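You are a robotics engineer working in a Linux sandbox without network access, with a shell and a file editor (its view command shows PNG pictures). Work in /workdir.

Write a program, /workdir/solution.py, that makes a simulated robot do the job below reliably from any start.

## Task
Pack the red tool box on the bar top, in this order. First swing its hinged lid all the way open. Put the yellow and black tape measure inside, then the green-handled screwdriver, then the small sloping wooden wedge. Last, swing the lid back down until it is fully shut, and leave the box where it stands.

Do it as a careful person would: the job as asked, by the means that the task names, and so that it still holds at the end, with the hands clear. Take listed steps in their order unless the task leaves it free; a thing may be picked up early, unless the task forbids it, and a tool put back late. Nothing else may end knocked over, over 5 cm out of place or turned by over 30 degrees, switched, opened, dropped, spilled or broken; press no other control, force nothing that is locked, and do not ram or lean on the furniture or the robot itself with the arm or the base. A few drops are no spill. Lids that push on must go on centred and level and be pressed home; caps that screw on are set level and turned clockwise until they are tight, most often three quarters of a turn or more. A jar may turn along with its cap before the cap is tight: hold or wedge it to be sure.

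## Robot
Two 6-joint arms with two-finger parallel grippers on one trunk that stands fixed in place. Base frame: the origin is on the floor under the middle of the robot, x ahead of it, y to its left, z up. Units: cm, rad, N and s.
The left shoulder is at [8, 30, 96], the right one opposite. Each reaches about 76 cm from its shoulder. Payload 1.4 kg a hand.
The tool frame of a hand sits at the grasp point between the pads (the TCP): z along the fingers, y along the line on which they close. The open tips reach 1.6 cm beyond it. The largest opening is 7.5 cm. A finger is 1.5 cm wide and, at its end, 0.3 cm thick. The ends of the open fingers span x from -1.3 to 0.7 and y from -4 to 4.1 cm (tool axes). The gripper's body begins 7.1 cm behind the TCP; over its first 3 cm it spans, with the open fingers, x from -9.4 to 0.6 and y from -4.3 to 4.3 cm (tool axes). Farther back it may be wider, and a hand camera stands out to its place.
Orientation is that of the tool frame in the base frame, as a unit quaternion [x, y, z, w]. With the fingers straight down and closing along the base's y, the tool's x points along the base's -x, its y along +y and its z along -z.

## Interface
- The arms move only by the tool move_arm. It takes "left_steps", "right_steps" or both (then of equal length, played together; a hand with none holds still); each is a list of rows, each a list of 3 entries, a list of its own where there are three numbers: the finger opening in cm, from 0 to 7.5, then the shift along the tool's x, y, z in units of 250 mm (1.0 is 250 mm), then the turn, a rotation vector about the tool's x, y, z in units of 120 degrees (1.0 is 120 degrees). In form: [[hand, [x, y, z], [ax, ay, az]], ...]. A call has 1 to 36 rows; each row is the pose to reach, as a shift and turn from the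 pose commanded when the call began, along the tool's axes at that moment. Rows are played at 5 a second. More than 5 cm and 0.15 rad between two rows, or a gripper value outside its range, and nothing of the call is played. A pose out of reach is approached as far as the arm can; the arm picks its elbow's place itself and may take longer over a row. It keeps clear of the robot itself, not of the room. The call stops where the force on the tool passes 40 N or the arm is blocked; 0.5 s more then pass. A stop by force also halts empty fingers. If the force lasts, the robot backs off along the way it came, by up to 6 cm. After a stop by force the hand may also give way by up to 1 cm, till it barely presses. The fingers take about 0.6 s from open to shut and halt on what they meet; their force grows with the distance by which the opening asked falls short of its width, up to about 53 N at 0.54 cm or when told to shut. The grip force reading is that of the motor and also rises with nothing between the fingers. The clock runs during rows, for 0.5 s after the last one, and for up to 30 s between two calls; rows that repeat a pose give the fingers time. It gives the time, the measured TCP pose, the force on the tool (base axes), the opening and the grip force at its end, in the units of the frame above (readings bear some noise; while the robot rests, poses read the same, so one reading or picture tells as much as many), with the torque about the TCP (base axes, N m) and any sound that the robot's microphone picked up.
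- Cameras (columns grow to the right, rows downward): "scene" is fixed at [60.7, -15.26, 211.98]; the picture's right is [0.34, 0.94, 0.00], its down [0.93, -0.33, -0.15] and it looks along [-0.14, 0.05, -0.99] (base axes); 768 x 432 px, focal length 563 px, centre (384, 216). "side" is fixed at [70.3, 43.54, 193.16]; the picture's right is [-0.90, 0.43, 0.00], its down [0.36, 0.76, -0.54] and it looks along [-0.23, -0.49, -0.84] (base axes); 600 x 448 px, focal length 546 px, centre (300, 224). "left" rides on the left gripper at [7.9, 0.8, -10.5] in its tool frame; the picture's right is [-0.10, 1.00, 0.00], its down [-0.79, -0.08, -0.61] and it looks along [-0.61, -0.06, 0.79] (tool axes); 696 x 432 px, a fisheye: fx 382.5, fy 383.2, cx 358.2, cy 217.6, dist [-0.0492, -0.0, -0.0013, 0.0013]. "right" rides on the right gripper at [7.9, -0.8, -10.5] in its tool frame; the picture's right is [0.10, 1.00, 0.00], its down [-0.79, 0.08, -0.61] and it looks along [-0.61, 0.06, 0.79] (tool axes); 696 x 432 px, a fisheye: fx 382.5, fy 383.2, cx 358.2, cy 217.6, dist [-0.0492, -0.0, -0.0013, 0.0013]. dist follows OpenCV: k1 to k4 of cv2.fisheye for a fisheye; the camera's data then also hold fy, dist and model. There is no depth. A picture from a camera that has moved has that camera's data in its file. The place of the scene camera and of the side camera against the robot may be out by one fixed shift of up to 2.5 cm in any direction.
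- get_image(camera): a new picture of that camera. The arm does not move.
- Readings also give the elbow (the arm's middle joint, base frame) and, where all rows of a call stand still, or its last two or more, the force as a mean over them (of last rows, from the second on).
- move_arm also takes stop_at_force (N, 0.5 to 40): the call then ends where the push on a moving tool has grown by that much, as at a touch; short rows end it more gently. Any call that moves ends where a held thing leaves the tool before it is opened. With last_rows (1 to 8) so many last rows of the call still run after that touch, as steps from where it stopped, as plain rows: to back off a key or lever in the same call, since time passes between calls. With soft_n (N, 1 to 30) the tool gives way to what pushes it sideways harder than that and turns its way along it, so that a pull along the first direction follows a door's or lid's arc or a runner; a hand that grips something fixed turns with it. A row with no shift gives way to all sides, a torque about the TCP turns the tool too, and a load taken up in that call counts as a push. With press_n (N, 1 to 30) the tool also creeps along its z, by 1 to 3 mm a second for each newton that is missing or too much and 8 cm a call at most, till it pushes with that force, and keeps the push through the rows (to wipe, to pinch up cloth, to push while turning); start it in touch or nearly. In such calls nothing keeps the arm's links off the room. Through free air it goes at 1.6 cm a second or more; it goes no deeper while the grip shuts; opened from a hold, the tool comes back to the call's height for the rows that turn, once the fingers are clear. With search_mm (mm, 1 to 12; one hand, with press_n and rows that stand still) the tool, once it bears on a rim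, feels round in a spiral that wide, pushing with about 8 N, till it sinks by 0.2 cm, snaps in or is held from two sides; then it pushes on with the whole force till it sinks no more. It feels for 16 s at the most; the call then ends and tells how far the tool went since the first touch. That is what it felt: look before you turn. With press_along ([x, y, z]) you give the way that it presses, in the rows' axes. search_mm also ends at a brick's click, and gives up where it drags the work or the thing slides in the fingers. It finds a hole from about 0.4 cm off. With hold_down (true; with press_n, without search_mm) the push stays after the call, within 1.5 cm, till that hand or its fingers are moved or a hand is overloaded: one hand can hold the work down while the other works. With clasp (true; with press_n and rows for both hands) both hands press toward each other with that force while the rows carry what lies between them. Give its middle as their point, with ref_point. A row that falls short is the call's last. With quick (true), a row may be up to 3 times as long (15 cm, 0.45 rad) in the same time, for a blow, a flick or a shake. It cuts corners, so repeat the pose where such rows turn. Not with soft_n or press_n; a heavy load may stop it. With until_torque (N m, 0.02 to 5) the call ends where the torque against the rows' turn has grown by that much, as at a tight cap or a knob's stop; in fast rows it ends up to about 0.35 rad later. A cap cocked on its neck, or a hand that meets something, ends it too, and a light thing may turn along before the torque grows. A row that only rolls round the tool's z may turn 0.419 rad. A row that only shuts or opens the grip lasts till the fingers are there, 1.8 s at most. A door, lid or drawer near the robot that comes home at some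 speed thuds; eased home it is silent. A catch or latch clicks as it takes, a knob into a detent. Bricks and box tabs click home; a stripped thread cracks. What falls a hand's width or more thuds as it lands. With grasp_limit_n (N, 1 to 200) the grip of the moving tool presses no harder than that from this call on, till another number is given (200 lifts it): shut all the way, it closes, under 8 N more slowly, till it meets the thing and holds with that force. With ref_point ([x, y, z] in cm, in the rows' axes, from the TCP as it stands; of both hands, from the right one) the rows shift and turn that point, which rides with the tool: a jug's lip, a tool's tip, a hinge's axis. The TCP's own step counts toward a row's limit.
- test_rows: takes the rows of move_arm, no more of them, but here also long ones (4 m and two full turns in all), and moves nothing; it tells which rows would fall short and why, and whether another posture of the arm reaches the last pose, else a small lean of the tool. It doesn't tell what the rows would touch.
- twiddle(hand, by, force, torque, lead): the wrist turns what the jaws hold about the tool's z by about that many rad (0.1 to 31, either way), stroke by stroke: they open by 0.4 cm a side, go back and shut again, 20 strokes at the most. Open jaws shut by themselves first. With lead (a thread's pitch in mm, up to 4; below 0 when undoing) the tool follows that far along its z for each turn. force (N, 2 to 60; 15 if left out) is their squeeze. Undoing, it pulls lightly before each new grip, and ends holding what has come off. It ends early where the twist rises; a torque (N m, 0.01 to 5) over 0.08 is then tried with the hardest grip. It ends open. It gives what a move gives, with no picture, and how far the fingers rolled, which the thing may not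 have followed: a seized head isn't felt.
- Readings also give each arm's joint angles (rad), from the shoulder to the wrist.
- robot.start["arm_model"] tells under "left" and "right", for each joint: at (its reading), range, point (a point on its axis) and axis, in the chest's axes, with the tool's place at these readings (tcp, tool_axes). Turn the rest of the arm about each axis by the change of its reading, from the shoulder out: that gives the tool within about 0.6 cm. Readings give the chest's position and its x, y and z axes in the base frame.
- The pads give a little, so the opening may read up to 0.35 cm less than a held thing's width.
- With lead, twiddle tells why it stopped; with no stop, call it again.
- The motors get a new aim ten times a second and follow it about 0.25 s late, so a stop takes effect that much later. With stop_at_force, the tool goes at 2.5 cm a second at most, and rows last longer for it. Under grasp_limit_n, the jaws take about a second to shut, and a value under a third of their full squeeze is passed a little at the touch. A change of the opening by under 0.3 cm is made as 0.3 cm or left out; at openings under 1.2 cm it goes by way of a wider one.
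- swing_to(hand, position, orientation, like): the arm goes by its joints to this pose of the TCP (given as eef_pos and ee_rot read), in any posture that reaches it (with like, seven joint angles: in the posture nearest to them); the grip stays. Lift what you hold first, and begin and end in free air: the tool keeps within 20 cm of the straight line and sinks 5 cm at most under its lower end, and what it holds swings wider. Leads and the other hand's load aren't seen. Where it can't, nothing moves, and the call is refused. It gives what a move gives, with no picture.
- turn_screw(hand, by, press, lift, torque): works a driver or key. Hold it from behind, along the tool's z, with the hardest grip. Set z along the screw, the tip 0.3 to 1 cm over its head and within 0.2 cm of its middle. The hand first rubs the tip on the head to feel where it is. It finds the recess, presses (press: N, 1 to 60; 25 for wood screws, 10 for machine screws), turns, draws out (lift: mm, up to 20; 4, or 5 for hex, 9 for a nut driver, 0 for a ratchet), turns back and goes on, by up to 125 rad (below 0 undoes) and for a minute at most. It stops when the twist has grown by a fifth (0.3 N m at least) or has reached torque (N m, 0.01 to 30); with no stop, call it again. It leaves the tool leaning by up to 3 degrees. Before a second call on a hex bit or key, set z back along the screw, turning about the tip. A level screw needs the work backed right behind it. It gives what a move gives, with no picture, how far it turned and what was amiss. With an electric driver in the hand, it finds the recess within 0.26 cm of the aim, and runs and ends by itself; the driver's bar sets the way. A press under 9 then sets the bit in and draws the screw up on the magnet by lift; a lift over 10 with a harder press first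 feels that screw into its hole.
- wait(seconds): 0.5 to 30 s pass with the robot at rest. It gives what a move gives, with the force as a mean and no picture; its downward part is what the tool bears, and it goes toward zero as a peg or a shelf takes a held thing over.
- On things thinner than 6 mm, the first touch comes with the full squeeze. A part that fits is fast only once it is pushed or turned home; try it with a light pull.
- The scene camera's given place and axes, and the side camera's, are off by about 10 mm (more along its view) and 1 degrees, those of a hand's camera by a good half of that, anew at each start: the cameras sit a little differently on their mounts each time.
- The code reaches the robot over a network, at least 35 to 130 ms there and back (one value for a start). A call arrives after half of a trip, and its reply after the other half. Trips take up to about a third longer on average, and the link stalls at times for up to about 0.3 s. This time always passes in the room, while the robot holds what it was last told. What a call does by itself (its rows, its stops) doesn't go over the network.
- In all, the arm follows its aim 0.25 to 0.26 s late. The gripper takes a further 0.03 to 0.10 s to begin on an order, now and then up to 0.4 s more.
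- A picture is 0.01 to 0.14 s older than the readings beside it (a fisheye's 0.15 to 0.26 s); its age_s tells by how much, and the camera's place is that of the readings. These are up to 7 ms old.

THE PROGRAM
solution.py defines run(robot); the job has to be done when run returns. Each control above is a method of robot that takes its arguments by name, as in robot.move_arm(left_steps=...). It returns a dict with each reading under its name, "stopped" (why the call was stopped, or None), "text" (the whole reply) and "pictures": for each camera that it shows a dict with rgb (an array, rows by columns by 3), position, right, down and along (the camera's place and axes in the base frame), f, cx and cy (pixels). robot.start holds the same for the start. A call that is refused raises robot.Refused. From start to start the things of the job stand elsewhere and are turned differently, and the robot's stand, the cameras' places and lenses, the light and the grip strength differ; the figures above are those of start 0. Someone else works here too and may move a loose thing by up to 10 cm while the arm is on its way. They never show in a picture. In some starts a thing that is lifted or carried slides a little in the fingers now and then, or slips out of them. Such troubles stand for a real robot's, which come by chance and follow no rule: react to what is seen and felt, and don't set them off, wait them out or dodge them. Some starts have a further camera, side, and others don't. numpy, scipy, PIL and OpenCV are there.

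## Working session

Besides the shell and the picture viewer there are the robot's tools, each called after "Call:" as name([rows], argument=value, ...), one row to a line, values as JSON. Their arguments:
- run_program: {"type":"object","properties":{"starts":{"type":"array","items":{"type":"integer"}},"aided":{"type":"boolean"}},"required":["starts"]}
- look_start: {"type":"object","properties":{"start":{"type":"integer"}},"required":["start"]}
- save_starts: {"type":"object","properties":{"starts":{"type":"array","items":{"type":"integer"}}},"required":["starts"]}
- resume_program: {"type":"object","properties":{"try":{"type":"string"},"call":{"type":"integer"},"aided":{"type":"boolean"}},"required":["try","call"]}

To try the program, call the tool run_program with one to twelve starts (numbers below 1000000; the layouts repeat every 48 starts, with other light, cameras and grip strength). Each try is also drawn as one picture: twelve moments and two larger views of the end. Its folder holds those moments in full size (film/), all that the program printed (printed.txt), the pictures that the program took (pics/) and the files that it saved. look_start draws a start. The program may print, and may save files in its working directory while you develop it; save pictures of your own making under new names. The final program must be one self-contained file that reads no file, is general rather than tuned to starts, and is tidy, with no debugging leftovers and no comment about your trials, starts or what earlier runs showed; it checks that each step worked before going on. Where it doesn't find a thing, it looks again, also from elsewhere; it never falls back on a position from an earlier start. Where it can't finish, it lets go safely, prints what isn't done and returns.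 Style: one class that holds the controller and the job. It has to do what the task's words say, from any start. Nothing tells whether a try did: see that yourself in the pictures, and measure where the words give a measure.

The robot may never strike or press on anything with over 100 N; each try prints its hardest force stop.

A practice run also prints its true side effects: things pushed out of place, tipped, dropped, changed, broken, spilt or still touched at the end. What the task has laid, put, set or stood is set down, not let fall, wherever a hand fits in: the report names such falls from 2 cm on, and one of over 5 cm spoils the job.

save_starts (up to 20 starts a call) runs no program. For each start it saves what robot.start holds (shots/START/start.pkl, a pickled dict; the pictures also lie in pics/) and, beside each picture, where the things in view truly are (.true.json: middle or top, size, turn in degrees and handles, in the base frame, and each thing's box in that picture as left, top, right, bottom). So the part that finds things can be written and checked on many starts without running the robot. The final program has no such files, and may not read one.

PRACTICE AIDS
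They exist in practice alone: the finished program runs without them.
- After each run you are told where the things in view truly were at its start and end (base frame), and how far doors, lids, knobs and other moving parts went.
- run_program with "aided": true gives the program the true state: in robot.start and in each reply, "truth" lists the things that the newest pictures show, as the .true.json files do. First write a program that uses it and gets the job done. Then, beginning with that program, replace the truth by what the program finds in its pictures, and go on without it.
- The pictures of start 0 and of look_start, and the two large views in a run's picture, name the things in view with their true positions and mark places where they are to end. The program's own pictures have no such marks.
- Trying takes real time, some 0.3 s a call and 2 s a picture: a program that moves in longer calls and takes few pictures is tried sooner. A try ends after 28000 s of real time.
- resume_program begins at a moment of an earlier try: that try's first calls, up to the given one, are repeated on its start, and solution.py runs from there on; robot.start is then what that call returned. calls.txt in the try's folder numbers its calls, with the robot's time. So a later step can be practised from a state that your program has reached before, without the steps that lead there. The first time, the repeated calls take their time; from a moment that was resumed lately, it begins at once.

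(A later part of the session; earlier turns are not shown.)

Call:
run_program(starts=[545268,547081,548894,550707,552520,554333,556146,557959,559772,561585,563398,565211])

```text
start 545268: the program ran to its end; ended at 399 s after 172 calls; force stops 0; side effects: none; picture: runs/039_start545268/film.png
truly, at the start (base frame, cm): tool box lid middle [57.9, 10.5, 106.2], turned to -0.0 degrees (shut 0.0, open 105.0); tape measure middle [53.1, 38.4, 91.7], turned 22.0 degrees; tool box middle [58.0, 10.4, 95.6], turned -150.0 degrees; cross head screwdriver middle [50.8, -33.8, 90.8], turned 7.0 degrees; pine wedge middle [43.4, 26.7, 92.0], turned 30.0 degrees; tape measure lock middle [56.9, 41.3, 91.7], slid to 0.0 (shut 0.0, open 1.3); mixer bottle middle [53.0, -17.0, 70.4], turned -50.0 degrees; dishwasher start button middle [35.0, 68.0, 81.9], slid to -0.0 (shut 0.0, open 0.2); cooler can door middle [37.2, -21.4, 49.4], turned to 0.0 degrees (shut 0.0, open 100.0); cooler top wine rack middle [64.4, 7.8, 71.0], slid to 0.0 (shut 0.0, open 30.0); cooler wine door middle [37.2, 9.2, 49.4], turned to 0.0 degrees (shut 0.0, open 100.0)
truly, at the end (base frame, cm): tool box lid middle [58.0, 10.4, 106.2], turned to -0.0 degrees (shut 0.0, open 105.0); tape measure middle [66.9, 15.2, 92.1], turned 10.0 degrees; tool box middle [58.1, 10.3, 95.6], turned -150.0 degrees; cross head screwdriver middle [60.4, 18.9, 91.2], turned 32.0 degrees; pine wedge middle [55.9, 9.2, 92.4], turned 9.0 degrees; cooler door lock middle [35.1, -22.0, 85.1], turned to 0.0 degrees (shut 90.0, open 0.0)
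truly, parts that move: tool box lid turns from 0 (shut) to 105 (open) degrees: -0 at the start, -0 to 105 on the way, -0 at the end; tape measure lock slides from 0 (shut) to 13 (open) mm: 0 at the start, 0 to 0 on the way, 0 at the end; dishwasher start button slides from 0 (shut) to 2 (open) mm: -0 at the start, -0 to -0 on the way, -0 at the end; cooler can door turns from 0 (shut) to 100 (open) degrees: 0 at the start, 0 to 0 on the way, 0 at the end; cooler top wine rack slides from 0 (shut) to 300 (open) mm: 0 at the start, 0 to 0 on the way, 0 at the end; cooler wine door turns from 0 (shut) to 100 (open) degrees: 0 at the start, 0 to 0 on the way, 0 at the end; cooler door lock turns from 90 (shut) to 0 (open) degrees: 0 at the start, 0 to 0 on the way, 0 at the end; tape hook slides from 0 (shut) to 600 (open) mm: -0 at the start, -0 to -0 on the way, -0 at the end
Done: the box is packed and shut.

start 547081: the program ran to its end; ended at 611 s after 243 calls; force stops 0; side effects: none; picture: runs/039_start547081/film.png
truly, at the start (base frame, cm): tool box lid middle [67.9, -9.2, 106.2], turned to -0.0 degrees (shut 0.0, open 105.0); tape measure middle [55.0, 26.4, 91.7], turned -85.0 degrees; tool box middle [68.0, -9.3, 95.6], turned -150.0 degrees; cross head screwdriver middle [55.2, -41.0, 90.8], turned -27.0 degrees; pine wedge middle [53.4, 7.0, 92.0], turned 30.0 degrees; tape hook middle [51.9, 21.8, 91.7], slid to -0.0 (shut 0.0, open 60.0); dishwasher start button middle [45.0, 43.0, 81.9], slid to -0.0 (shut 0.0, open 0.2); tape measure lock middle [56.6, 21.9, 91.7], slid to 0.0 (shut 0.0, open 1.3); cancel button middle [45.0, 52.5, 81.5], slid to -0.0 (shut 0.0, open 0.2); rinse program button middle [45.0, 57.4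, 81.5], slid to -0.0 (shut 0.0, open 0.2); rapid program button middle [45.0, 59.8, 81.5], slid to -0.0 (shut 0.0, open 0.2); glass program button middle [45.0, 62.2, 81.5], slid to -0.0 (shut 0.0, open 0.2); eco program button middle [45.0, 64.5, 81.5], slid to -0.0 (shut 0.0, open 0.2); normal program button middle [45.0, 66.9, 81.5], slid to -0.0 (shut 0.0, open 0.2); mixer bottle middle [63.0, -42.0, 70.4], turned -50.0 degrees; heavy program button middle [45.0, 69.2, 81.5], slid to -0.0 (shut 0.0, open 0.2)
truly, at the end (base frame, cm): tool box lid middle [68.1, -9.3, 106.2], turned to -0.0 degrees (shut 0.0, open 105.0); tape measure middle [67.4, -6.8, 92.1], turned 36.0 degrees; tool box middle [68.1, -9.4, 95.6], turned -150.0 degrees; cross head screwdriver middle [74.6, -12.0, 91.2], turned 36.0 degrees; pine wedge middle [60.5, -15.9, 92.4], turned -59.0 degrees; cooler door lock middle [45.1, -47.0, 85.1], turned to 0.0 degrees (shut 90.0, open 0.0); dishwasher start button middle [45.0, 43.0, 81.9], slid to -0.0 (shut 0.0, open 0.2); cancel button middle [45.0, 52.5, 81.5], slid to -0.0 (shut 0.0, open 0.2); rinse program button middle [45.0, 57.4, 81.5], slid to -0.0 (shut 0.0, open 0.2); rapid program button middle [45.0, 59.8, 81.5], slid to -0.0 (shut 0.0, open 0.2); glass program button middle [45.0, 62.2, 81.5], slid to -0.0 (shut 0.0, open 0.2)
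truly, parts that move: tool box lid turns from 0 (shut) to 105 (open) degrees: -0 at the start, -0 to 105 on the way, -0 at the end; tape hook slides from 0 (shut) to 600 (open) mm: -0 at the start, -0 to -0 on the way, -0 at the end; dishwasher start button slides from 0 (shut) to 2 (open) mm: -0 at the start, -0 to -0 on the way, -0 at the end; tape measure lock slides from 0 (shut) to 13 (open) mm: 0 at the start, 0 to 0 on the way, 0 at the end; cancel button slides from 0 (shut) to 2 (open) mm: -0 at the start, -0 to -0 on the way, -0 at the end; rinse program button slides from 0 (shut) to 2 (open) mm: -0 at the start, -0 to -0 on the way, -0 at the end; rapid program button slides from 0 (shut) to 2 (open) mm: -0 at the start, -0 to -0 on the way, -0 at the end; glass program button slides from 0 (shut) to 2 (open) mm: -0 at the start, -0 to -0 on the way, -0 at the end
Done: the box is packed and shut.

start 548894: the program ran to its end; ended at 640 s after 267 calls; force stops 0; side effects: none; picture: runs/039_start548894/film.png
truly, at the start (base frame, cm): tool box lid middle [67.9, -9.8, 106.2], turned to -0.0 degrees (shut 0.0, open 105.0); tape measure middle [52.0, 28.7, 91.7], turned -176.0 degrees; tool box middle [68.0, -9.9, 95.6], turned -150.0 degrees; cross head screwdriver middle [54.6, -44.6, 90.8], turned 164.0 degrees; pine wedge middle [53.4, 6.4, 92.0], turned 30.0 degrees; tape hook middle [47.4, 31.9, 91.7], slid to -0.0 (shut 0.0, open 60.0); tape measure lock middle [47.4, 27.2, 91.7], slid to 0.0 (shut 0.0, open 1.3); cooler door lock middle [45.1, -47.0, 85.1], turned to 0.0 degrees (shut 90.0, open 0.0); cancel button middle [45.0, 52.5, 81.5], slid to -0.0 (shut 0.0, open 0.2); rinse program button middle [45.0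, 57.4, 81.5], slid to -0.0 (shut 0.0, open 0.2); rapid program button middle [45.0, 59.8, 81.5], slid to -0.0 (shut 0.0, open 0.2); glass program button middle [45.0, 62.2, 81.5], slid to -0.0 (shut 0.0, open 0.2); eco program button middle [45.0, 64.5, 81.5], slid to -0.0 (shut 0.0, open 0.2); normal program button middle [45.0, 66.9, 81.5], slid to -0.0 (shut 0.0, open 0.2); cooler top wine rack middle [74.4, -17.2, 71.0], slid to 0.0 (shut 0.0, open 30.0); drink can middle [67.9, -50.3, 65.4], turned -90.0 degrees
truly, at the end (base frame, cm): tool box lid middle [68.1, -9.9, 106.2], turned to -0.0 degrees (shut 0.0, open 105.0); tape measure middle [68.8, -13.1, 92.1], turned -167.0 degrees; tool box middle [68.1, -10.0, 95.6], turned -150.0 degrees; cross head screwdriver middle [60.2, -9.0, 91.2], turned -145.0 degrees; pine wedge middle [60.0, -17.3, 92.4], turned -58.0 degrees; cooler door lock middle [45.1, -47.0, 85.1], turned to 0.0 degrees (shut 90.0, open 0.0); dishwasher start button middle [45.0, 43.0, 81.9], slid to -0.0 (shut 0.0, open 0.2); cancel button middle [45.0, 52.5, 81.5], slid to -0.0 (shut 0.0, open 0.2); rinse program button middle [45.0, 57.4, 81.5], slid to -0.0 (shut 0.0, open 0.2); rapid program button middle [45.0, 59.8, 81.5], slid to -0.0 (shut 0.0, open 0.2); glass program button middle [45.0, 62.2, 81.5], slid to -0.0 (shut 0.0, open 0.2); eco program button middle [45.0, 64.5, 81.5], slid to -0.0 (shut 0.0, open 0.2); tape measure lock middle [64.5, -15.3, 92.1], slid to 0.0 (shut 0.0, open 1.3)
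truly, parts that move: tool box lid turns from 0 (shut) to 105 (open) degrees: -0 at the start, -0 to 105 on the way, -0 at the end; tape hook slides from 0 (shut) to 600 (open) mm: -0 at the start, -0 to -0 on the way, -0 at the end; tape measure lock slides from 0 (shut) to 13 (open) mm: 0 at the start, 0 to 0 on the way, 0 at the end; cooler door lock turns from 90 (shut) to 0 (open) degrees: 0 at the start, 0 to 0 on the way, 0 at the end; cancel button slides from 0 (shut) to 2 (open) mm: -0 at the start, -0 to -0 on the way, -0 at the end; rinse program button slides from 0 (shut) to 2 (open) mm: -0 at the start, -0 to -0 on the way, -0 at the end; rapid program button slides from 0 (shut) to 2 (open) mm: -0 at the start, -0 to -0 on the way, -0 at the end; glass program button slides from 0 (shut) to 2 (open) mm: -0 at the start, -0 to -0 on the way, -0 at the end
Done: the box is packed and shut.

start 550707: the program ran to its end; ended at 535 s after 222 calls; force stops 0; side effects: none; picture: runs/039_start550707/film.png
truly, at the start (base frame, cm): tool box lid middle [67.9, -10.8, 106.2], turned to -0.0 degrees (shut 0.0, open 105.0); tape measure middle [55.5, 28.8, 91.7], turned 142.0 degrees; tool box middle [68.0, -10.9, 95.6], turned -150.0 degrees; cross head screwdriver middle [73.2, -41.3, 90.8], turned -3.0 degrees; pine wedge middle [53.4, 5.4, 92.0], turned 30.0 degrees; dishwasher start button middle [45.0, 33.0, 81.9], slid to -0.0 (shut 0.0, open 0.2); cancel button middle [45.0, 42.5, 81.5], slid to -0.0 (shut 0.0, open 0.2); tape hook middle [54.3, 34.2, 91.7], slid to -0.0 (shut 0.0, open 60.0); rinse program button middle [45.0, 47.5, 81.5], slid to -0.0 (shut 0.0, open 0.2); rapid program button middle [45.0, 49.8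, 81.5], slid to -0.0 (shut 0.0, open 0.2); glass program button middle [45.0, 52.2, 81.5], slid to -0.0 (shut 0.0, open 0.2); eco program button middle [45.0, 54.5, 81.5], slid to -0.0 (shut 0.0, open 0.2); cooler door lock middle [45.1, -57.0, 85.1], turned to 0.0 degrees (shut 90.0, open 0.0); normal program button middle [45.0, 56.8, 81.5], slid to -0.0 (shut 0.0, open 0.2); heavy program button middle [45.0, 59.2, 81.5], slid to -0.0 (shut 0.0, open 0.2); pine lath middle [73.8, 42.5, 89.7], turned -97.0 degrees
truly, at the end (base frame, cm): tool box lid middle [68.2, -11.1, 106.2], turned to -0.0 degrees (shut 0.0, open 105.0); tape measure middle [68.4, -8.6, 92.1], turned -144.0 degrees; tool box middle [68.3, -11.2, 95.6], turned -151.0 degrees; cross head screwdriver middle [75.1, -13.7, 91.2], turned 34.0 degrees; pine wedge middle [60.2, -18.1, 92.4], turned -54.0 degrees; dishwasher start button middle [45.0, 33.0, 81.9], slid to -0.0 (shut 0.0, open 0.2); cancel button middle [45.0, 42.5, 81.5], slid to -0.0 (shut 0.0, open 0.2); rinse program button middle [45.0, 47.5, 81.5], slid to -0.0 (shut 0.0, open 0.2); rapid program button middle [45.0, 49.8, 81.5], slid to -0.0 (shut 0.0, open 0.2); cooler door lock middle [45.1, -57.0, 85.1], turned to 0.0 degrees (shut 90.0, open 0.0); glass program button middle [45.0, 52.2, 81.5], slid to -0.0 (shut 0.0, open 0.2); eco program button middle [45.0, 54.5, 81.5], slid to -0.0 (shut 0.0, open 0.2); normal program button middle [45.0, 56.8, 81.5], slid to -0.0 (shut 0.0, open 0.2); heavy program button middle [45.0, 59.2, 81.5], slid to -0.0 (shut 0.0, open 0.2)
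truly, parts that move: tool box lid turns from 0 (shut) to 105 (open) degrees: -0 at the start, -0 to 105 on the way, -0 at the end; dishwasher start button slides from 0 (shut) to 2 (open) mm: -0 at the start, -0 to -0 on the way, -0 at the end; cancel button slides from 0 (shut) to 2 (open) mm: -0 at the start, -0 to -0 on the way, -0 at the end; tape hook slides from 0 (shut) to 600 (open) mm: -0 at the start, -0 to -0 on the way, -0 at the end; rinse program button slides from 0 (shut) to 2 (open) mm: -0 at the start, -0 to -0 on the way, -0 at the end; rapid program button slides from 0 (shut) to 2 (open) mm: -0 at the start, -0 to -0 on the way, -0 at the end; glass program button slides from 0 (shut) to 2 (open) mm: -0 at the start, -0 to -0 on the way, -0 at the end; eco program button slides from 0 (shut) to 2 (open) mm: -0 at the start, -0 to -0 on the way, -0 at the end
Done: the box is packed and shut.

start 552520: the program ran to its end; ended at 505 s after 219 calls; force stops 0; side effects: none; picture: runs/039_start552520/film.png
truly, at the start (base frame, cm): tool box lid middle [62.9, 17.9, 106.2], turned to -0.0 degrees (shut 0.0, open 105.0); tape measure middle [47.9, 55.9, 91.7], turned 169.0 degrees; tool box middle [63.0, 17.8, 95.6], turned -150.0 degrees; cross head screwdriver middle [68.0, -15.4, 90.8], turned -8.0 degrees; pine wedge middle [48.4, 34.1, 92.0], turned 30.0 degrees; cooler door lock middle [40.1, -27.0, 85.1], turned to 0.0 degrees (shut 90.0, open 0.0); tape measure lock middle [43.1, 55.6, 91.7], slid to 0.0 (shut 0.0, open 1.3); tape hook middle [44.3, 60.2, 91.7], slid to -0.0 (shut 0.0, open 60.0); mixer bottle middle [58.0, -22.0, 70.4], turned -50.0 degrees; dishwasher start button middle [40.0, 63.0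, 81.9], slid to -0.0 (shut 0.0, open 0.2); drink can middle [62.9, -30.3, 65.4], turned -90.0 degrees; cooler can door middle [42.2, -26.4, 49.4], turned to 0.0 degrees (shut 0.0, open 100.0); cancel button middle [40.0, 72.5, 81.5], slid to -0.0 (shut 0.0, open 0.2); beer bottle middle [61.1, 12.2, 64.9], turned -90.0 degrees
truly, at the end (base frame, cm): tool box lid middle [62.9, 17.9, 106.2], turned to -0.0 degrees (shut 0.0, open 105.0); tape measure middle [68.2, 17.3, 92.1], turned 173.0 degrees; tool box middle [63.0, 17.8, 95.6], turned -150.0 degrees; cross head screwdriver middle [64.4, 23.1, 91.2], turned 43.0 degrees; pine wedge middle [58.9, 12.6, 92.4], turned -9.0 degrees; cooler door lock middle [40.1, -27.0, 85.1], turned to 0.0 degrees (shut 90.0, open 0.0); dishwasher start button middle [40.0, 63.0, 81.9], slid to -0.0 (shut 0.0, open 0.2); tape measure lock middle [63.4, 16.7, 92.1], slid to 0.0 (shut 0.0, open 1.3)
truly, parts that move: tool box lid turns from 0 (shut) to 105 (open) degrees: -0 at the start, -0 to 105 on the way, -0 at the end; cooler door lock turns from 90 (shut) to 0 (open) degrees: 0 at the start, 0 to 0 on the way, 0 at the end; tape measure lock slides from 0 (shut) to 13 (open) mm: 0 at the start, 0 to 0 on the way, 0 at the end; tape hook slides from 0 (shut) to 600 (open) mm: -0 at the start, -0 to -0 on the way, -0 at the end; dishwasher start button slides from 0 (shut) to 2 (open) mm: -0 at the start, -0 to -0 on the way, -0 at the end; cooler can door turns from 0 (shut) to 100 (open) degrees: 0 at the start, 0 to 0 on the way, 0 at the end; cancel button slides from 0 (shut) to 2 (open) mm: -0 at the start, -0 to -0 on the way, -0 at the end; cooler top wine rack slides from 0 (shut) to 300 (open) mm: 0 at the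 start, 0 to 0 on the way, 0 at the end
Done: the box is packed and shut.

start 554333: the program ran to its end; ended at 589 s after 224 calls; force stops 0; side effects: none; picture: runs/039_start554333/film.png
truly, at the start (base frame, cm): tool box lid middle [62.9, -2.1, 106.2], turned to -0.0 degrees (shut 0.0, open 105.0); tape measure middle [63.5, 34.7, 91.7], turned 121.0 degrees; tool box middle [63.0, -2.2, 95.6], turned -150.0 degrees; cross head screwdriver middle [45.2, -44.2, 90.8], turned -103.0 degrees; pine wedge middle [48.4, 14.1, 92.0], turned 30.0 degrees; cooler door lock middle [40.1, -22.0, 85.1], turned to 0.0 degrees (shut 90.0, open 0.0); tape measure lock middle [60.1, 38.0, 91.7], slid to 0.0 (shut 0.0, open 1.3); tape hook middle [64.3, 40.2, 91.7], slid to -0.0 (shut 0.0, open 60.0); mixer bottle middle [58.0, -17.0, 70.4], turned -50.0 degrees; drink can middle [62.9, -25.3, 65.4], turned -90.0 degrees; dishwasher start button middle [40.0, 68.0, 81.9], slid to -0.0 (shut 0.0, open 0.2); cooler can door middle [42.2, -21.4, 49.4], turned to 0.0 degrees (shut 0.0, open 100.0)
truly, at the end (base frame, cm): tool box lid middle [63.0, -2.2, 106.2], turned to -0.0 degrees (shut 0.0, open 105.0); tape measure middle [62.4, -2.1, 92.1], turned -174.0 degrees; tool box middle [63.0, -2.2, 95.6], turned -150.0 degrees; cross head screwdriver middle [54.6, -7.4, 91.2], turned 168.0 degrees; pine wedge middle [52.8, -4.6, 93.6], turned 109.0 degrees; cooler door lock middle [40.1, -22.0, 85.1], turned to 0.0 degrees (shut 90.0, open 0.0)
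truly, parts that move: tool box lid turns from 0 (shut) to 105 (open) degrees: -0 at the start, -0 to 105 on the way, -0 at the end; cooler door lock turns from 90 (shut) to 0 (open) degrees: 0 at the start, 0 to 0 on the way, 0 at the end; tape measure lock slides from 0 (shut) to 13 (open) mm: 0 at the start, 0 to 0 on the way, 0 at the end; tape hook slides from 0 (shut) to 600 (open) mm: -0 at the start, -0 to -0 on the way, -0 at the end; dishwasher start button slides from 0 (shut) to 2 (open) mm: -0 at the start, -0 to -0 on the way, -0 at the end; cooler can door turns from 0 (shut) to 100 (open) degrees: 0 at the start, 0 to 0 on the way, 0 at the end; cooler top wine rack slides from 0 (shut) to 300 (open) mm: 0 at the start, 0 to 0 on the way, 0 at the end; cooler fourth wine rack slides from 0 (shut) to 300 (open) mm: 0 at the start, 0 to 0 on the way, 0 at the end
Done: the box is packed and shut.

start 556146: the program ran to its end; ended at 419 s after 179 calls; force stops 0; side effects: none; picture: runs/039_start556146/film.png
truly, at the start (base frame, cm): tool box lid middle [52.9, 2.6, 106.2], turned to -0.0 degrees (shut 0.0, open 105.0); tape measure middle [54.0, 32.5, 91.7], turned 53.0 degrees; tool box middle [53.0, 2.5, 95.6], turned -150.0 degrees; cross head screwdriver middle [45.2, -33.2, 90.8], turned -126.0 degrees; pine wedge middle [38.4, 18.8, 92.0], turned 30.0 degrees; cooler door lock middle [30.1, -42.0, 85.1], turned to 0.0 degrees (shut 90.0, open 0.0); tape measure lock middle [55.9, 36.9, 91.7], slid to 0.0 (shut 0.0, open 1.3); dishwasher start button middle [30.0, 48.0, 81.9], slid to -0.0 (shut 0.0, open 0.2); tape hook middle [59.4, 33.9, 91.7], slid to -0.0 (shut 0.0, open 60.0); cancel button middle [30.0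, 57.5, 81.5], slid to -0.0 (shut 0.0, open 0.2); rinse program button middle [30.0, 62.4, 81.5], slid to -0.0 (shut 0.0, open 0.2)
truly, at the end (base frame, cm): tool box lid middle [52.9, 2.6, 106.2], turned to -0.0 degrees (shut 0.0, open 105.0); tape measure middle [63.7, 7.5, 92.1], turned 8.0 degrees; tool box middle [53.0, 2.5, 95.6], turned -150.0 degrees; cross head screwdriver middle [48.2, 5.1, 91.2], turned -153.0 degrees; pine wedge middle [51.7, 0.2, 92.4], turned 6.0 degrees; cooler door lock middle [30.1, -42.0, 85.1], turned to 0.0 degrees (shut 90.0, open 0.0); pine lath middle [58.8, 57.5, 89.7], turned -97.0 degrees
truly, parts that move: tool box lid turns from 0 (shut) to 105 (open) degrees: -0 at the start, -0 to 105 on the way, -0 at the end; cooler door lock turns from 90 (shut) to 0 (open) degrees: 0 at the start, 0 to 0 on the way, 0 at the end; tape measure lock slides from 0 (shut) to 13 (open) mm: 0 at the start, 0 to 0 on the way, 0 at the end; dishwasher start button slides from 0 (shut) to 2 (open) mm: -0 at the start, -0 to -0 on the way, -0 at the end; tape hook slides from 0 (shut) to 600 (open) mm: -0 at the start, -0 to -0 on the way, -0 at the end; cancel button slides from 0 (shut) to 2 (open) mm: -0 at the start, -0 to -0 on the way, -0 at the end; rinse program button slides from 0 (shut) to 2 (open) mm: -0 at the start, -0 to -0 on the way, -0 at the end; rapid program button slides from 0 (shut) to 2 (open) mm: -0 at the start, -0 to -0 on the way, -0 at the end
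Done: the box is packed and shut.

start 557959: the program ran to its end; ended at 429 s after 179 calls; force stops 0; side effects: none; picture: runs/039_start557959/film.png
truly, at the start (base frame, cm): tool box lid middle [57.9, -1.0, 106.2], turned to -0.0 degrees (shut 0.0, open 105.0); tape measure middle [57.5, 36.1, 91.7], turned -130.0 degrees; tool box middle [58.0, -1.1, 95.6], turned -150.0 degrees; cross head screwdriver middle [52.0, -49.2, 90.8], turned -24.0 degrees; pine wedge middle [43.4, 15.2, 92.0], turned 30.0 degrees; cooler door lock middle [35.1, -27.0, 85.1], turned to 0.0 degrees (shut 90.0, open 0.0); tape hook middle [52.1, 35.0, 91.7], slid to -0.0 (shut 0.0, open 60.0); tape measure lock middle [55.5, 31.8, 91.7], slid to 0.0 (shut 0.0, open 1.3); dishwasher start button middle [35.0, 63.0, 81.9], slid to -0.0 (shut 0.0, open 0.2); cooler can door middle [37.2, -26.4, 49.4], turned to 0.0 degrees (shut 0.0, open 100.0)
truly, at the end (base frame, cm): tool box lid middle [58.2, -1.3, 106.2], turned to -0.0 degrees (shut 0.0, open 105.0); tape measure middle [63.6, 1.8, 92.1], turned -171.0 degrees; tool box middle [58.3, -1.3, 95.6], turned -151.0 degrees; cross head screwdriver middle [67.1, -3.1, 91.2], turned 19.0 degrees; pine wedge middle [54.0, -2.4, 92.4], turned 62.0 degrees; cooler door lock middle [35.1, -27.0, 85.1], turned to 0.0 degrees (shut 90.0, open 0.0)
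truly, parts that move: tool box lid turns from 0 (shut) to 105 (open) degrees: -0 at the start, -0 to 105 on the way, -0 at the end; cooler door lock turns from 90 (shut) to 0 (open) degrees: 0 at the start, 0 to 0 on the way, 0 at the end; tape hook slides from 0 (shut) to 600 (open) mm: -0 at the start, -0 to -0 on the way, -0 at the end; tape measure lock slides from 0 (shut) to 13 (open) mm: 0 at the start, 0 to 0 on the way, 0 at the end; dishwasher start button slides from 0 (shut) to 2 (open) mm: -0 at the start, -0 to -0 on the way, -0 at the end; cooler can door turns from 0 (shut) to 100 (open) degrees: 0 at the start, 0 to 0 on the way, 0 at the end; cooler top wine rack slides from 0 (shut) to 300 (open) mm: 0 at the start, 0 to 0 on the way, 0 at the end; half driven screw slides from 0 (shut) to 16 (open) mm: 9.6 at the start, 9.6 to 9.6 on the way, 9.6 at the end
Done: the box is packed and shut.

start 559772: the program ran to its end; ended at 431 s after 186 calls; force stops 0; side effects: none; picture: runs/039_start559772/film.png
truly, at the start (base frame, cm): tool box lid middle [57.9, 9.0, 106.2], turned to -0.0 degrees (shut 0.0, open 105.0); tape measure middle [58.3, 43.3, 91.7], turned -173.0 degrees; tool box middle [58.0, 8.9, 95.6], turned -150.0 degrees; cross head screwdriver middle [62.7, -33.9, 90.8], turned -56.0 degrees; pine wedge middle [43.4, 25.2, 92.0], turned 30.0 degrees; cooler door lock middle [35.1, -32.0, 85.1], turned to 0.0 degrees (shut 90.0, open 0.0); tape hook middle [53.6, 46.2, 91.7], slid to -0.0 (shut 0.0, open 60.0); dishwasher start button middle [35.0, 58.0, 81.9], slid to -0.0 (shut 0.0, open 0.2); mixer bottle middle [53.0, -27.0, 70.4], turned -50.0 degrees; drink can middle [57.9, -35.3, 65.4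], turned -90.0 degrees; cancel button middle [35.0, 67.5, 81.5], slid to -0.0 (shut 0.0, open 0.2); cooler can door middle [37.2, -31.4, 49.4], turned to 0.0 degrees (shut 0.0, open 100.0); beer bottle middle [56.1, 7.2, 64.9], turned -90.0 degrees
truly, at the end (base frame, cm): tool box lid middle [58.0, 9.0, 106.2], turned to -0.0 degrees (shut 0.0, open 105.0); tape measure middle [67.8, 14.5, 92.1], turned -174.0 degrees; tool box middle [58.0, 8.9, 95.6], turned -150.0 degrees; cross head screwdriver middle [59.7, 15.6, 92.9], turned 29.0 degrees; pine wedge middle [57.8, 7.3, 92.4], turned 6.0 degrees; cooler door lock middle [35.1, -32.0, 85.1], turned to 0.0 degrees (shut 90.0, open 0.0)
truly, parts that move: tool box lid turns from 0 (shut) to 105 (open) degrees: -0 at the start, -0 to 105 on the way, -0 at the end; cooler door lock turns from 90 (shut) to 0 (open) degrees: 0 at the start, 0 to 0 on the way, 0 at the end; tape hook slides from 0 (shut) to 600 (open) mm: -0 at the start, -0 to -0 on the way, -0 at the end; dishwasher start button slides from 0 (shut) to 2 (open) mm: -0 at the start, -0 to -0 on the way, -0 at the end; cancel button slides from 0 (shut) to 2 (open) mm: -0 at the start, -0 to -0 on the way, -0 at the end; cooler can door turns from 0 (shut) to 100 (open) degrees: 0 at the start, 0 to 0 on the way, 0 at the end; tape measure lock slides from 0 (shut) to 13 (open) mm: 0 at the start, 0 to 0 on the way, 0 at the end; half driven screw slides from 0 (shut) to 16 (open) mm: 9.6 at the start, 9.6 to 9.6 on the way, 9.6 at the end
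Done: the box is packed and shut.

start 561585: the program ran to its end; ended at 439 s after 189 calls; force stops 0; side effects: none; picture: runs/039_start561585/film.png
truly, at the start (base frame, cm): tool box lid middle [52.9, 2.7, 106.2], turned to -0.0 degrees (shut 0.0, open 105.0); tape measure middle [46.0, 41.2, 91.7], turned -163.0 degrees; tool box middle [53.0, 2.6, 95.6], turned -150.0 degrees; cross head screwdriver middle [45.0, -28.7, 90.8], turned -76.0 degrees; pine wedge middle [38.4, 18.8, 92.0], turned 30.0 degrees; tape measure lock middle [41.9, 38.7, 91.7], slid to 0.0 (shut 0.0, open 1.3); tape hook middle [40.8, 43.3, 91.7], slid to -0.0 (shut 0.0, open 60.0); cooler door lock middle [30.1, -22.0, 85.1], turned to 0.0 degrees (shut 90.0, open 0.0); dishwasher start button middle [30.0, 68.0, 81.9], slid to -0.0 (shut 0.0, open 0.2)
truly, at the end (base frame, cm): tool box lid middle [53.0, 2.6, 106.2], turned to -0.0 degrees (shut 0.0, open 105.0); tape measure middle [64.0, 7.3, 92.1], turned -177.0 degrees; tool box middle [53.0, 2.5, 95.6], turned -150.0 degrees; cross head screwdriver middle [51.7, -2.3, 91.2], turned -160.0 degrees; pine wedge middle [52.1, 4.8, 92.4], turned 32.0 degrees; cooler door lock middle [30.1, -22.0, 85.1], turned to 0.0 degrees (shut 90.0, open 0.0); tape hook middle [59.5, 10.6, 92.1], slid to -0.0 (shut 0.0, open 60.0)
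truly, parts that move: tool box lid turns from 0 (shut) to 105 (open) degrees: -0 at the start, -0 to 105 on the way, -0 at the end; tape measure lock slides from 0 (shut) to 13 (open) mm: 0 at the start, 0 to 0 on the way, 0 at the end; tape hook slides from 0 (shut) to 600 (open) mm: -0 at the start, -0 to -0 on the way, -0 at the end; cooler door lock turns from 90 (shut) to 0 (open) degrees: 0 at the start, 0 to 0 on the way, 0 at the end; dishwasher start button slides from 0 (shut) to 2 (open) mm: -0 at the start, -0 to -0 on the way, -0 at the end; cooler top wine rack slides from 0 (shut) to 300 (open) mm: 0 at the start, 0 to 0 on the way, 0 at the end; cooler fourth wine rack slides from 0 (shut) to 300 (open) mm: 0 at the start, 0 to 0 on the way, 0 at the end; cancel button slides from 0 (shut) to 2 (open) mm: -0 at the start, -0 to -0 on the way, -0 at the end
Done: the box is packed and shut.

start 563398: the program ran to its end; ended at 562 s after 241 calls; force stops 0; side effects: none; picture: runs/039_start563398/film.png
truly, at the start (base frame, cm): tool box lid middle [62.9, -1.9, 106.2], turned to -0.0 degrees (shut 0.0, open 105.0); tape measure middle [55.5, 35.3, 91.7], turned -94.0 degrees; tool box middle [63.0, -2.0, 95.6], turned -150.0 degrees; cross head screwdriver middle [50.6, -36.9, 90.8], turned -84.0 degrees; pine wedge middle [48.4, 14.3, 92.0], turned 30.0 degrees; cooler door lock middle [40.1, -22.0, 85.1], turned to 0.0 degrees (shut 90.0, open 0.0); tape hook middle [51.7, 31.3, 91.7], slid to -0.0 (shut 0.0, open 60.0); tape measure lock middle [56.3, 30.6, 91.7], slid to 0.0 (shut 0.0, open 1.3); mixer bottle middle [58.0, -17.0, 70.4], turned -50.0 degrees; drink can middle [62.9, -25.3, 65.4], turned -90.0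 degrees; dishwasher start button middle [40.0, 68.0, 81.9], slid to -0.0 (shut 0.0, open 0.2); cooler can door middle [42.2, -21.4, 49.4], turned to 0.0 degrees (shut 0.0, open 100.0)
truly, at the end (base frame, cm): tool box lid middle [63.0, -2.0, 106.2], turned to -0.0 degrees (shut 0.0, open 105.0); tape measure middle [59.3, -9.0, 92.1], turned 159.0 degrees; tool box middle [63.1, -2.1, 95.6], turned -150.0 degrees; cross head screwdriver middle [54.8, -3.8, 91.2], turned -126.0 degrees; pine wedge middle [63.7, -0.8, 92.4], turned 19.0 degrees; cooler door lock middle [40.1, -22.0, 85.1], turned to 0.0 degrees (shut 90.0, open 0.0)
truly, parts that move: tool box lid turns from 0 (shut) to 105 (open) degrees: -0 at the start, -0 to 105 on the way, -0 at the end; cooler door lock turns from 90 (shut) to 0 (open) degrees: 0 at the start, 0 to 0 on the way, 0 at the end; tape hook slides from 0 (shut) to 600 (open) mm: -0 at the start, -0 to -0 on the way, -0 at the end; tape measure lock slides from 0 (shut) to 13 (open) mm: 0 at the start, 0 to 0 on the way, 0 at the end; dishwasher start button slides from 0 (shut) to 2 (open) mm: -0 at the start, -0 to -0 on the way, -0 at the end; cooler can door turns from 0 (shut) to 100 (open) degrees: 0 at the start, 0 to 0 on the way, 0 at the end; cooler top wine rack slides from 0 (shut) to 300 (open) mm: 0 at the start, 0 to 0 on the way, 0 at the end; cancel button slides from 0 (shut) to 2 (open) mm: -0 at the start, -0 to -0 on the way, -0 at the end
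Done: the box is packed and shut.

start 565211: the program ran to its end; ended at 483 s after 202 calls; force stops 0; side effects: none; picture: runs/039_start565211/film.png
truly, at the start (base frame, cm): tool box lid middle [57.9, -7.8, 106.2], turned to -0.0 degrees (shut 0.0, open 105.0); tape measure middle [50.5, 31.8, 91.7], turned 75.0 degrees; tool box middle [58.0, -7.9, 95.6], turned -150.0 degrees; cross head screwdriver middle [49.8, -39.2, 90.8], turned 127.0 degrees; pine wedge middle [43.4, 8.3, 92.0], turned 30.0 degrees; cooler door lock middle [35.1, -32.0, 85.1], turned to 0.0 degrees (shut 90.0, open 0.0); tape measure lock middle [50.5, 36.6, 91.7], slid to 0.0 (shut 0.0, open 1.3); tape hook middle [55.0, 35.1, 91.7], slid to -0.0 (shut 0.0, open 60.0); dishwasher start button middle [35.0, 58.0, 81.9], slid to -0.0 (shut 0.0, open 0.2); cancel button middle [35.0, 67.5, 81.5], slid to -0.0 (shut 0.0, open 0.2); cooler can door middle [37.2, -31.4, 49.4], turned to 0.0 degrees (shut 0.0, open 100.0); rinse program button middle [35.0, 72.4, 81.5], slid to -0.0 (shut 0.0, open 0.2); beer bottle middle [56.1, 7.2, 64.9], turned -90.0 degrees
truly, at the end (base frame, cm): tool box lid middle [57.9, -7.8, 106.2], turned to -0.0 degrees (shut 0.0, open 105.0); tape measure middle [65.0, -3.9, 92.1], turned 17.0 degrees; tool box middle [58.0, -7.9, 95.6], turned -150.0 degrees; cross head screwdriver middle [56.0, -15.4, 91.2], turned -153.0 degrees; pine wedge middle [54.6, -8.4, 92.4], turned 37.0 degrees; cooler door lock middle [35.1, -32.0, 85.1], turned to 0.0 degrees (shut 90.0, open 0.0)
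truly, parts that move: tool box lid turns from 0 (shut) to 105 (open) degrees: -0 at the start, -0 to 105 on the way, -0 at the end; cooler door lock turns from 90 (shut) to 0 (open) degrees: 0 at the start, 0 to 0 on the way, 0 at the end; tape measure lock slides from 0 (shut) to 13 (open) mm: 0 at the start, 0 to 0 on the way, 0 at the end; tape hook slides from 0 (shut) to 600 (open) mm: -0 at the start, -0 to -0 on the way, -0 at the end; dishwasher start button slides from 0 (shut) to 2 (open) mm: -0 at the start, -0 to -0 on the way, -0 at the end; cancel button slides from 0 (shut) to 2 (open) mm: -0 at the start, -0 to -0 on the way, -0 at the end; cooler can door turns from 0 (shut) to 100 (open) degrees: 0 at the start, 0 to 0 on the way, 0 at the end; rinse program button slides from 0 (shut) to 2 (open) mm: -0 at the start, -0 to -0 on the way, -0 at the end
Done: the box is packed and shut.
```

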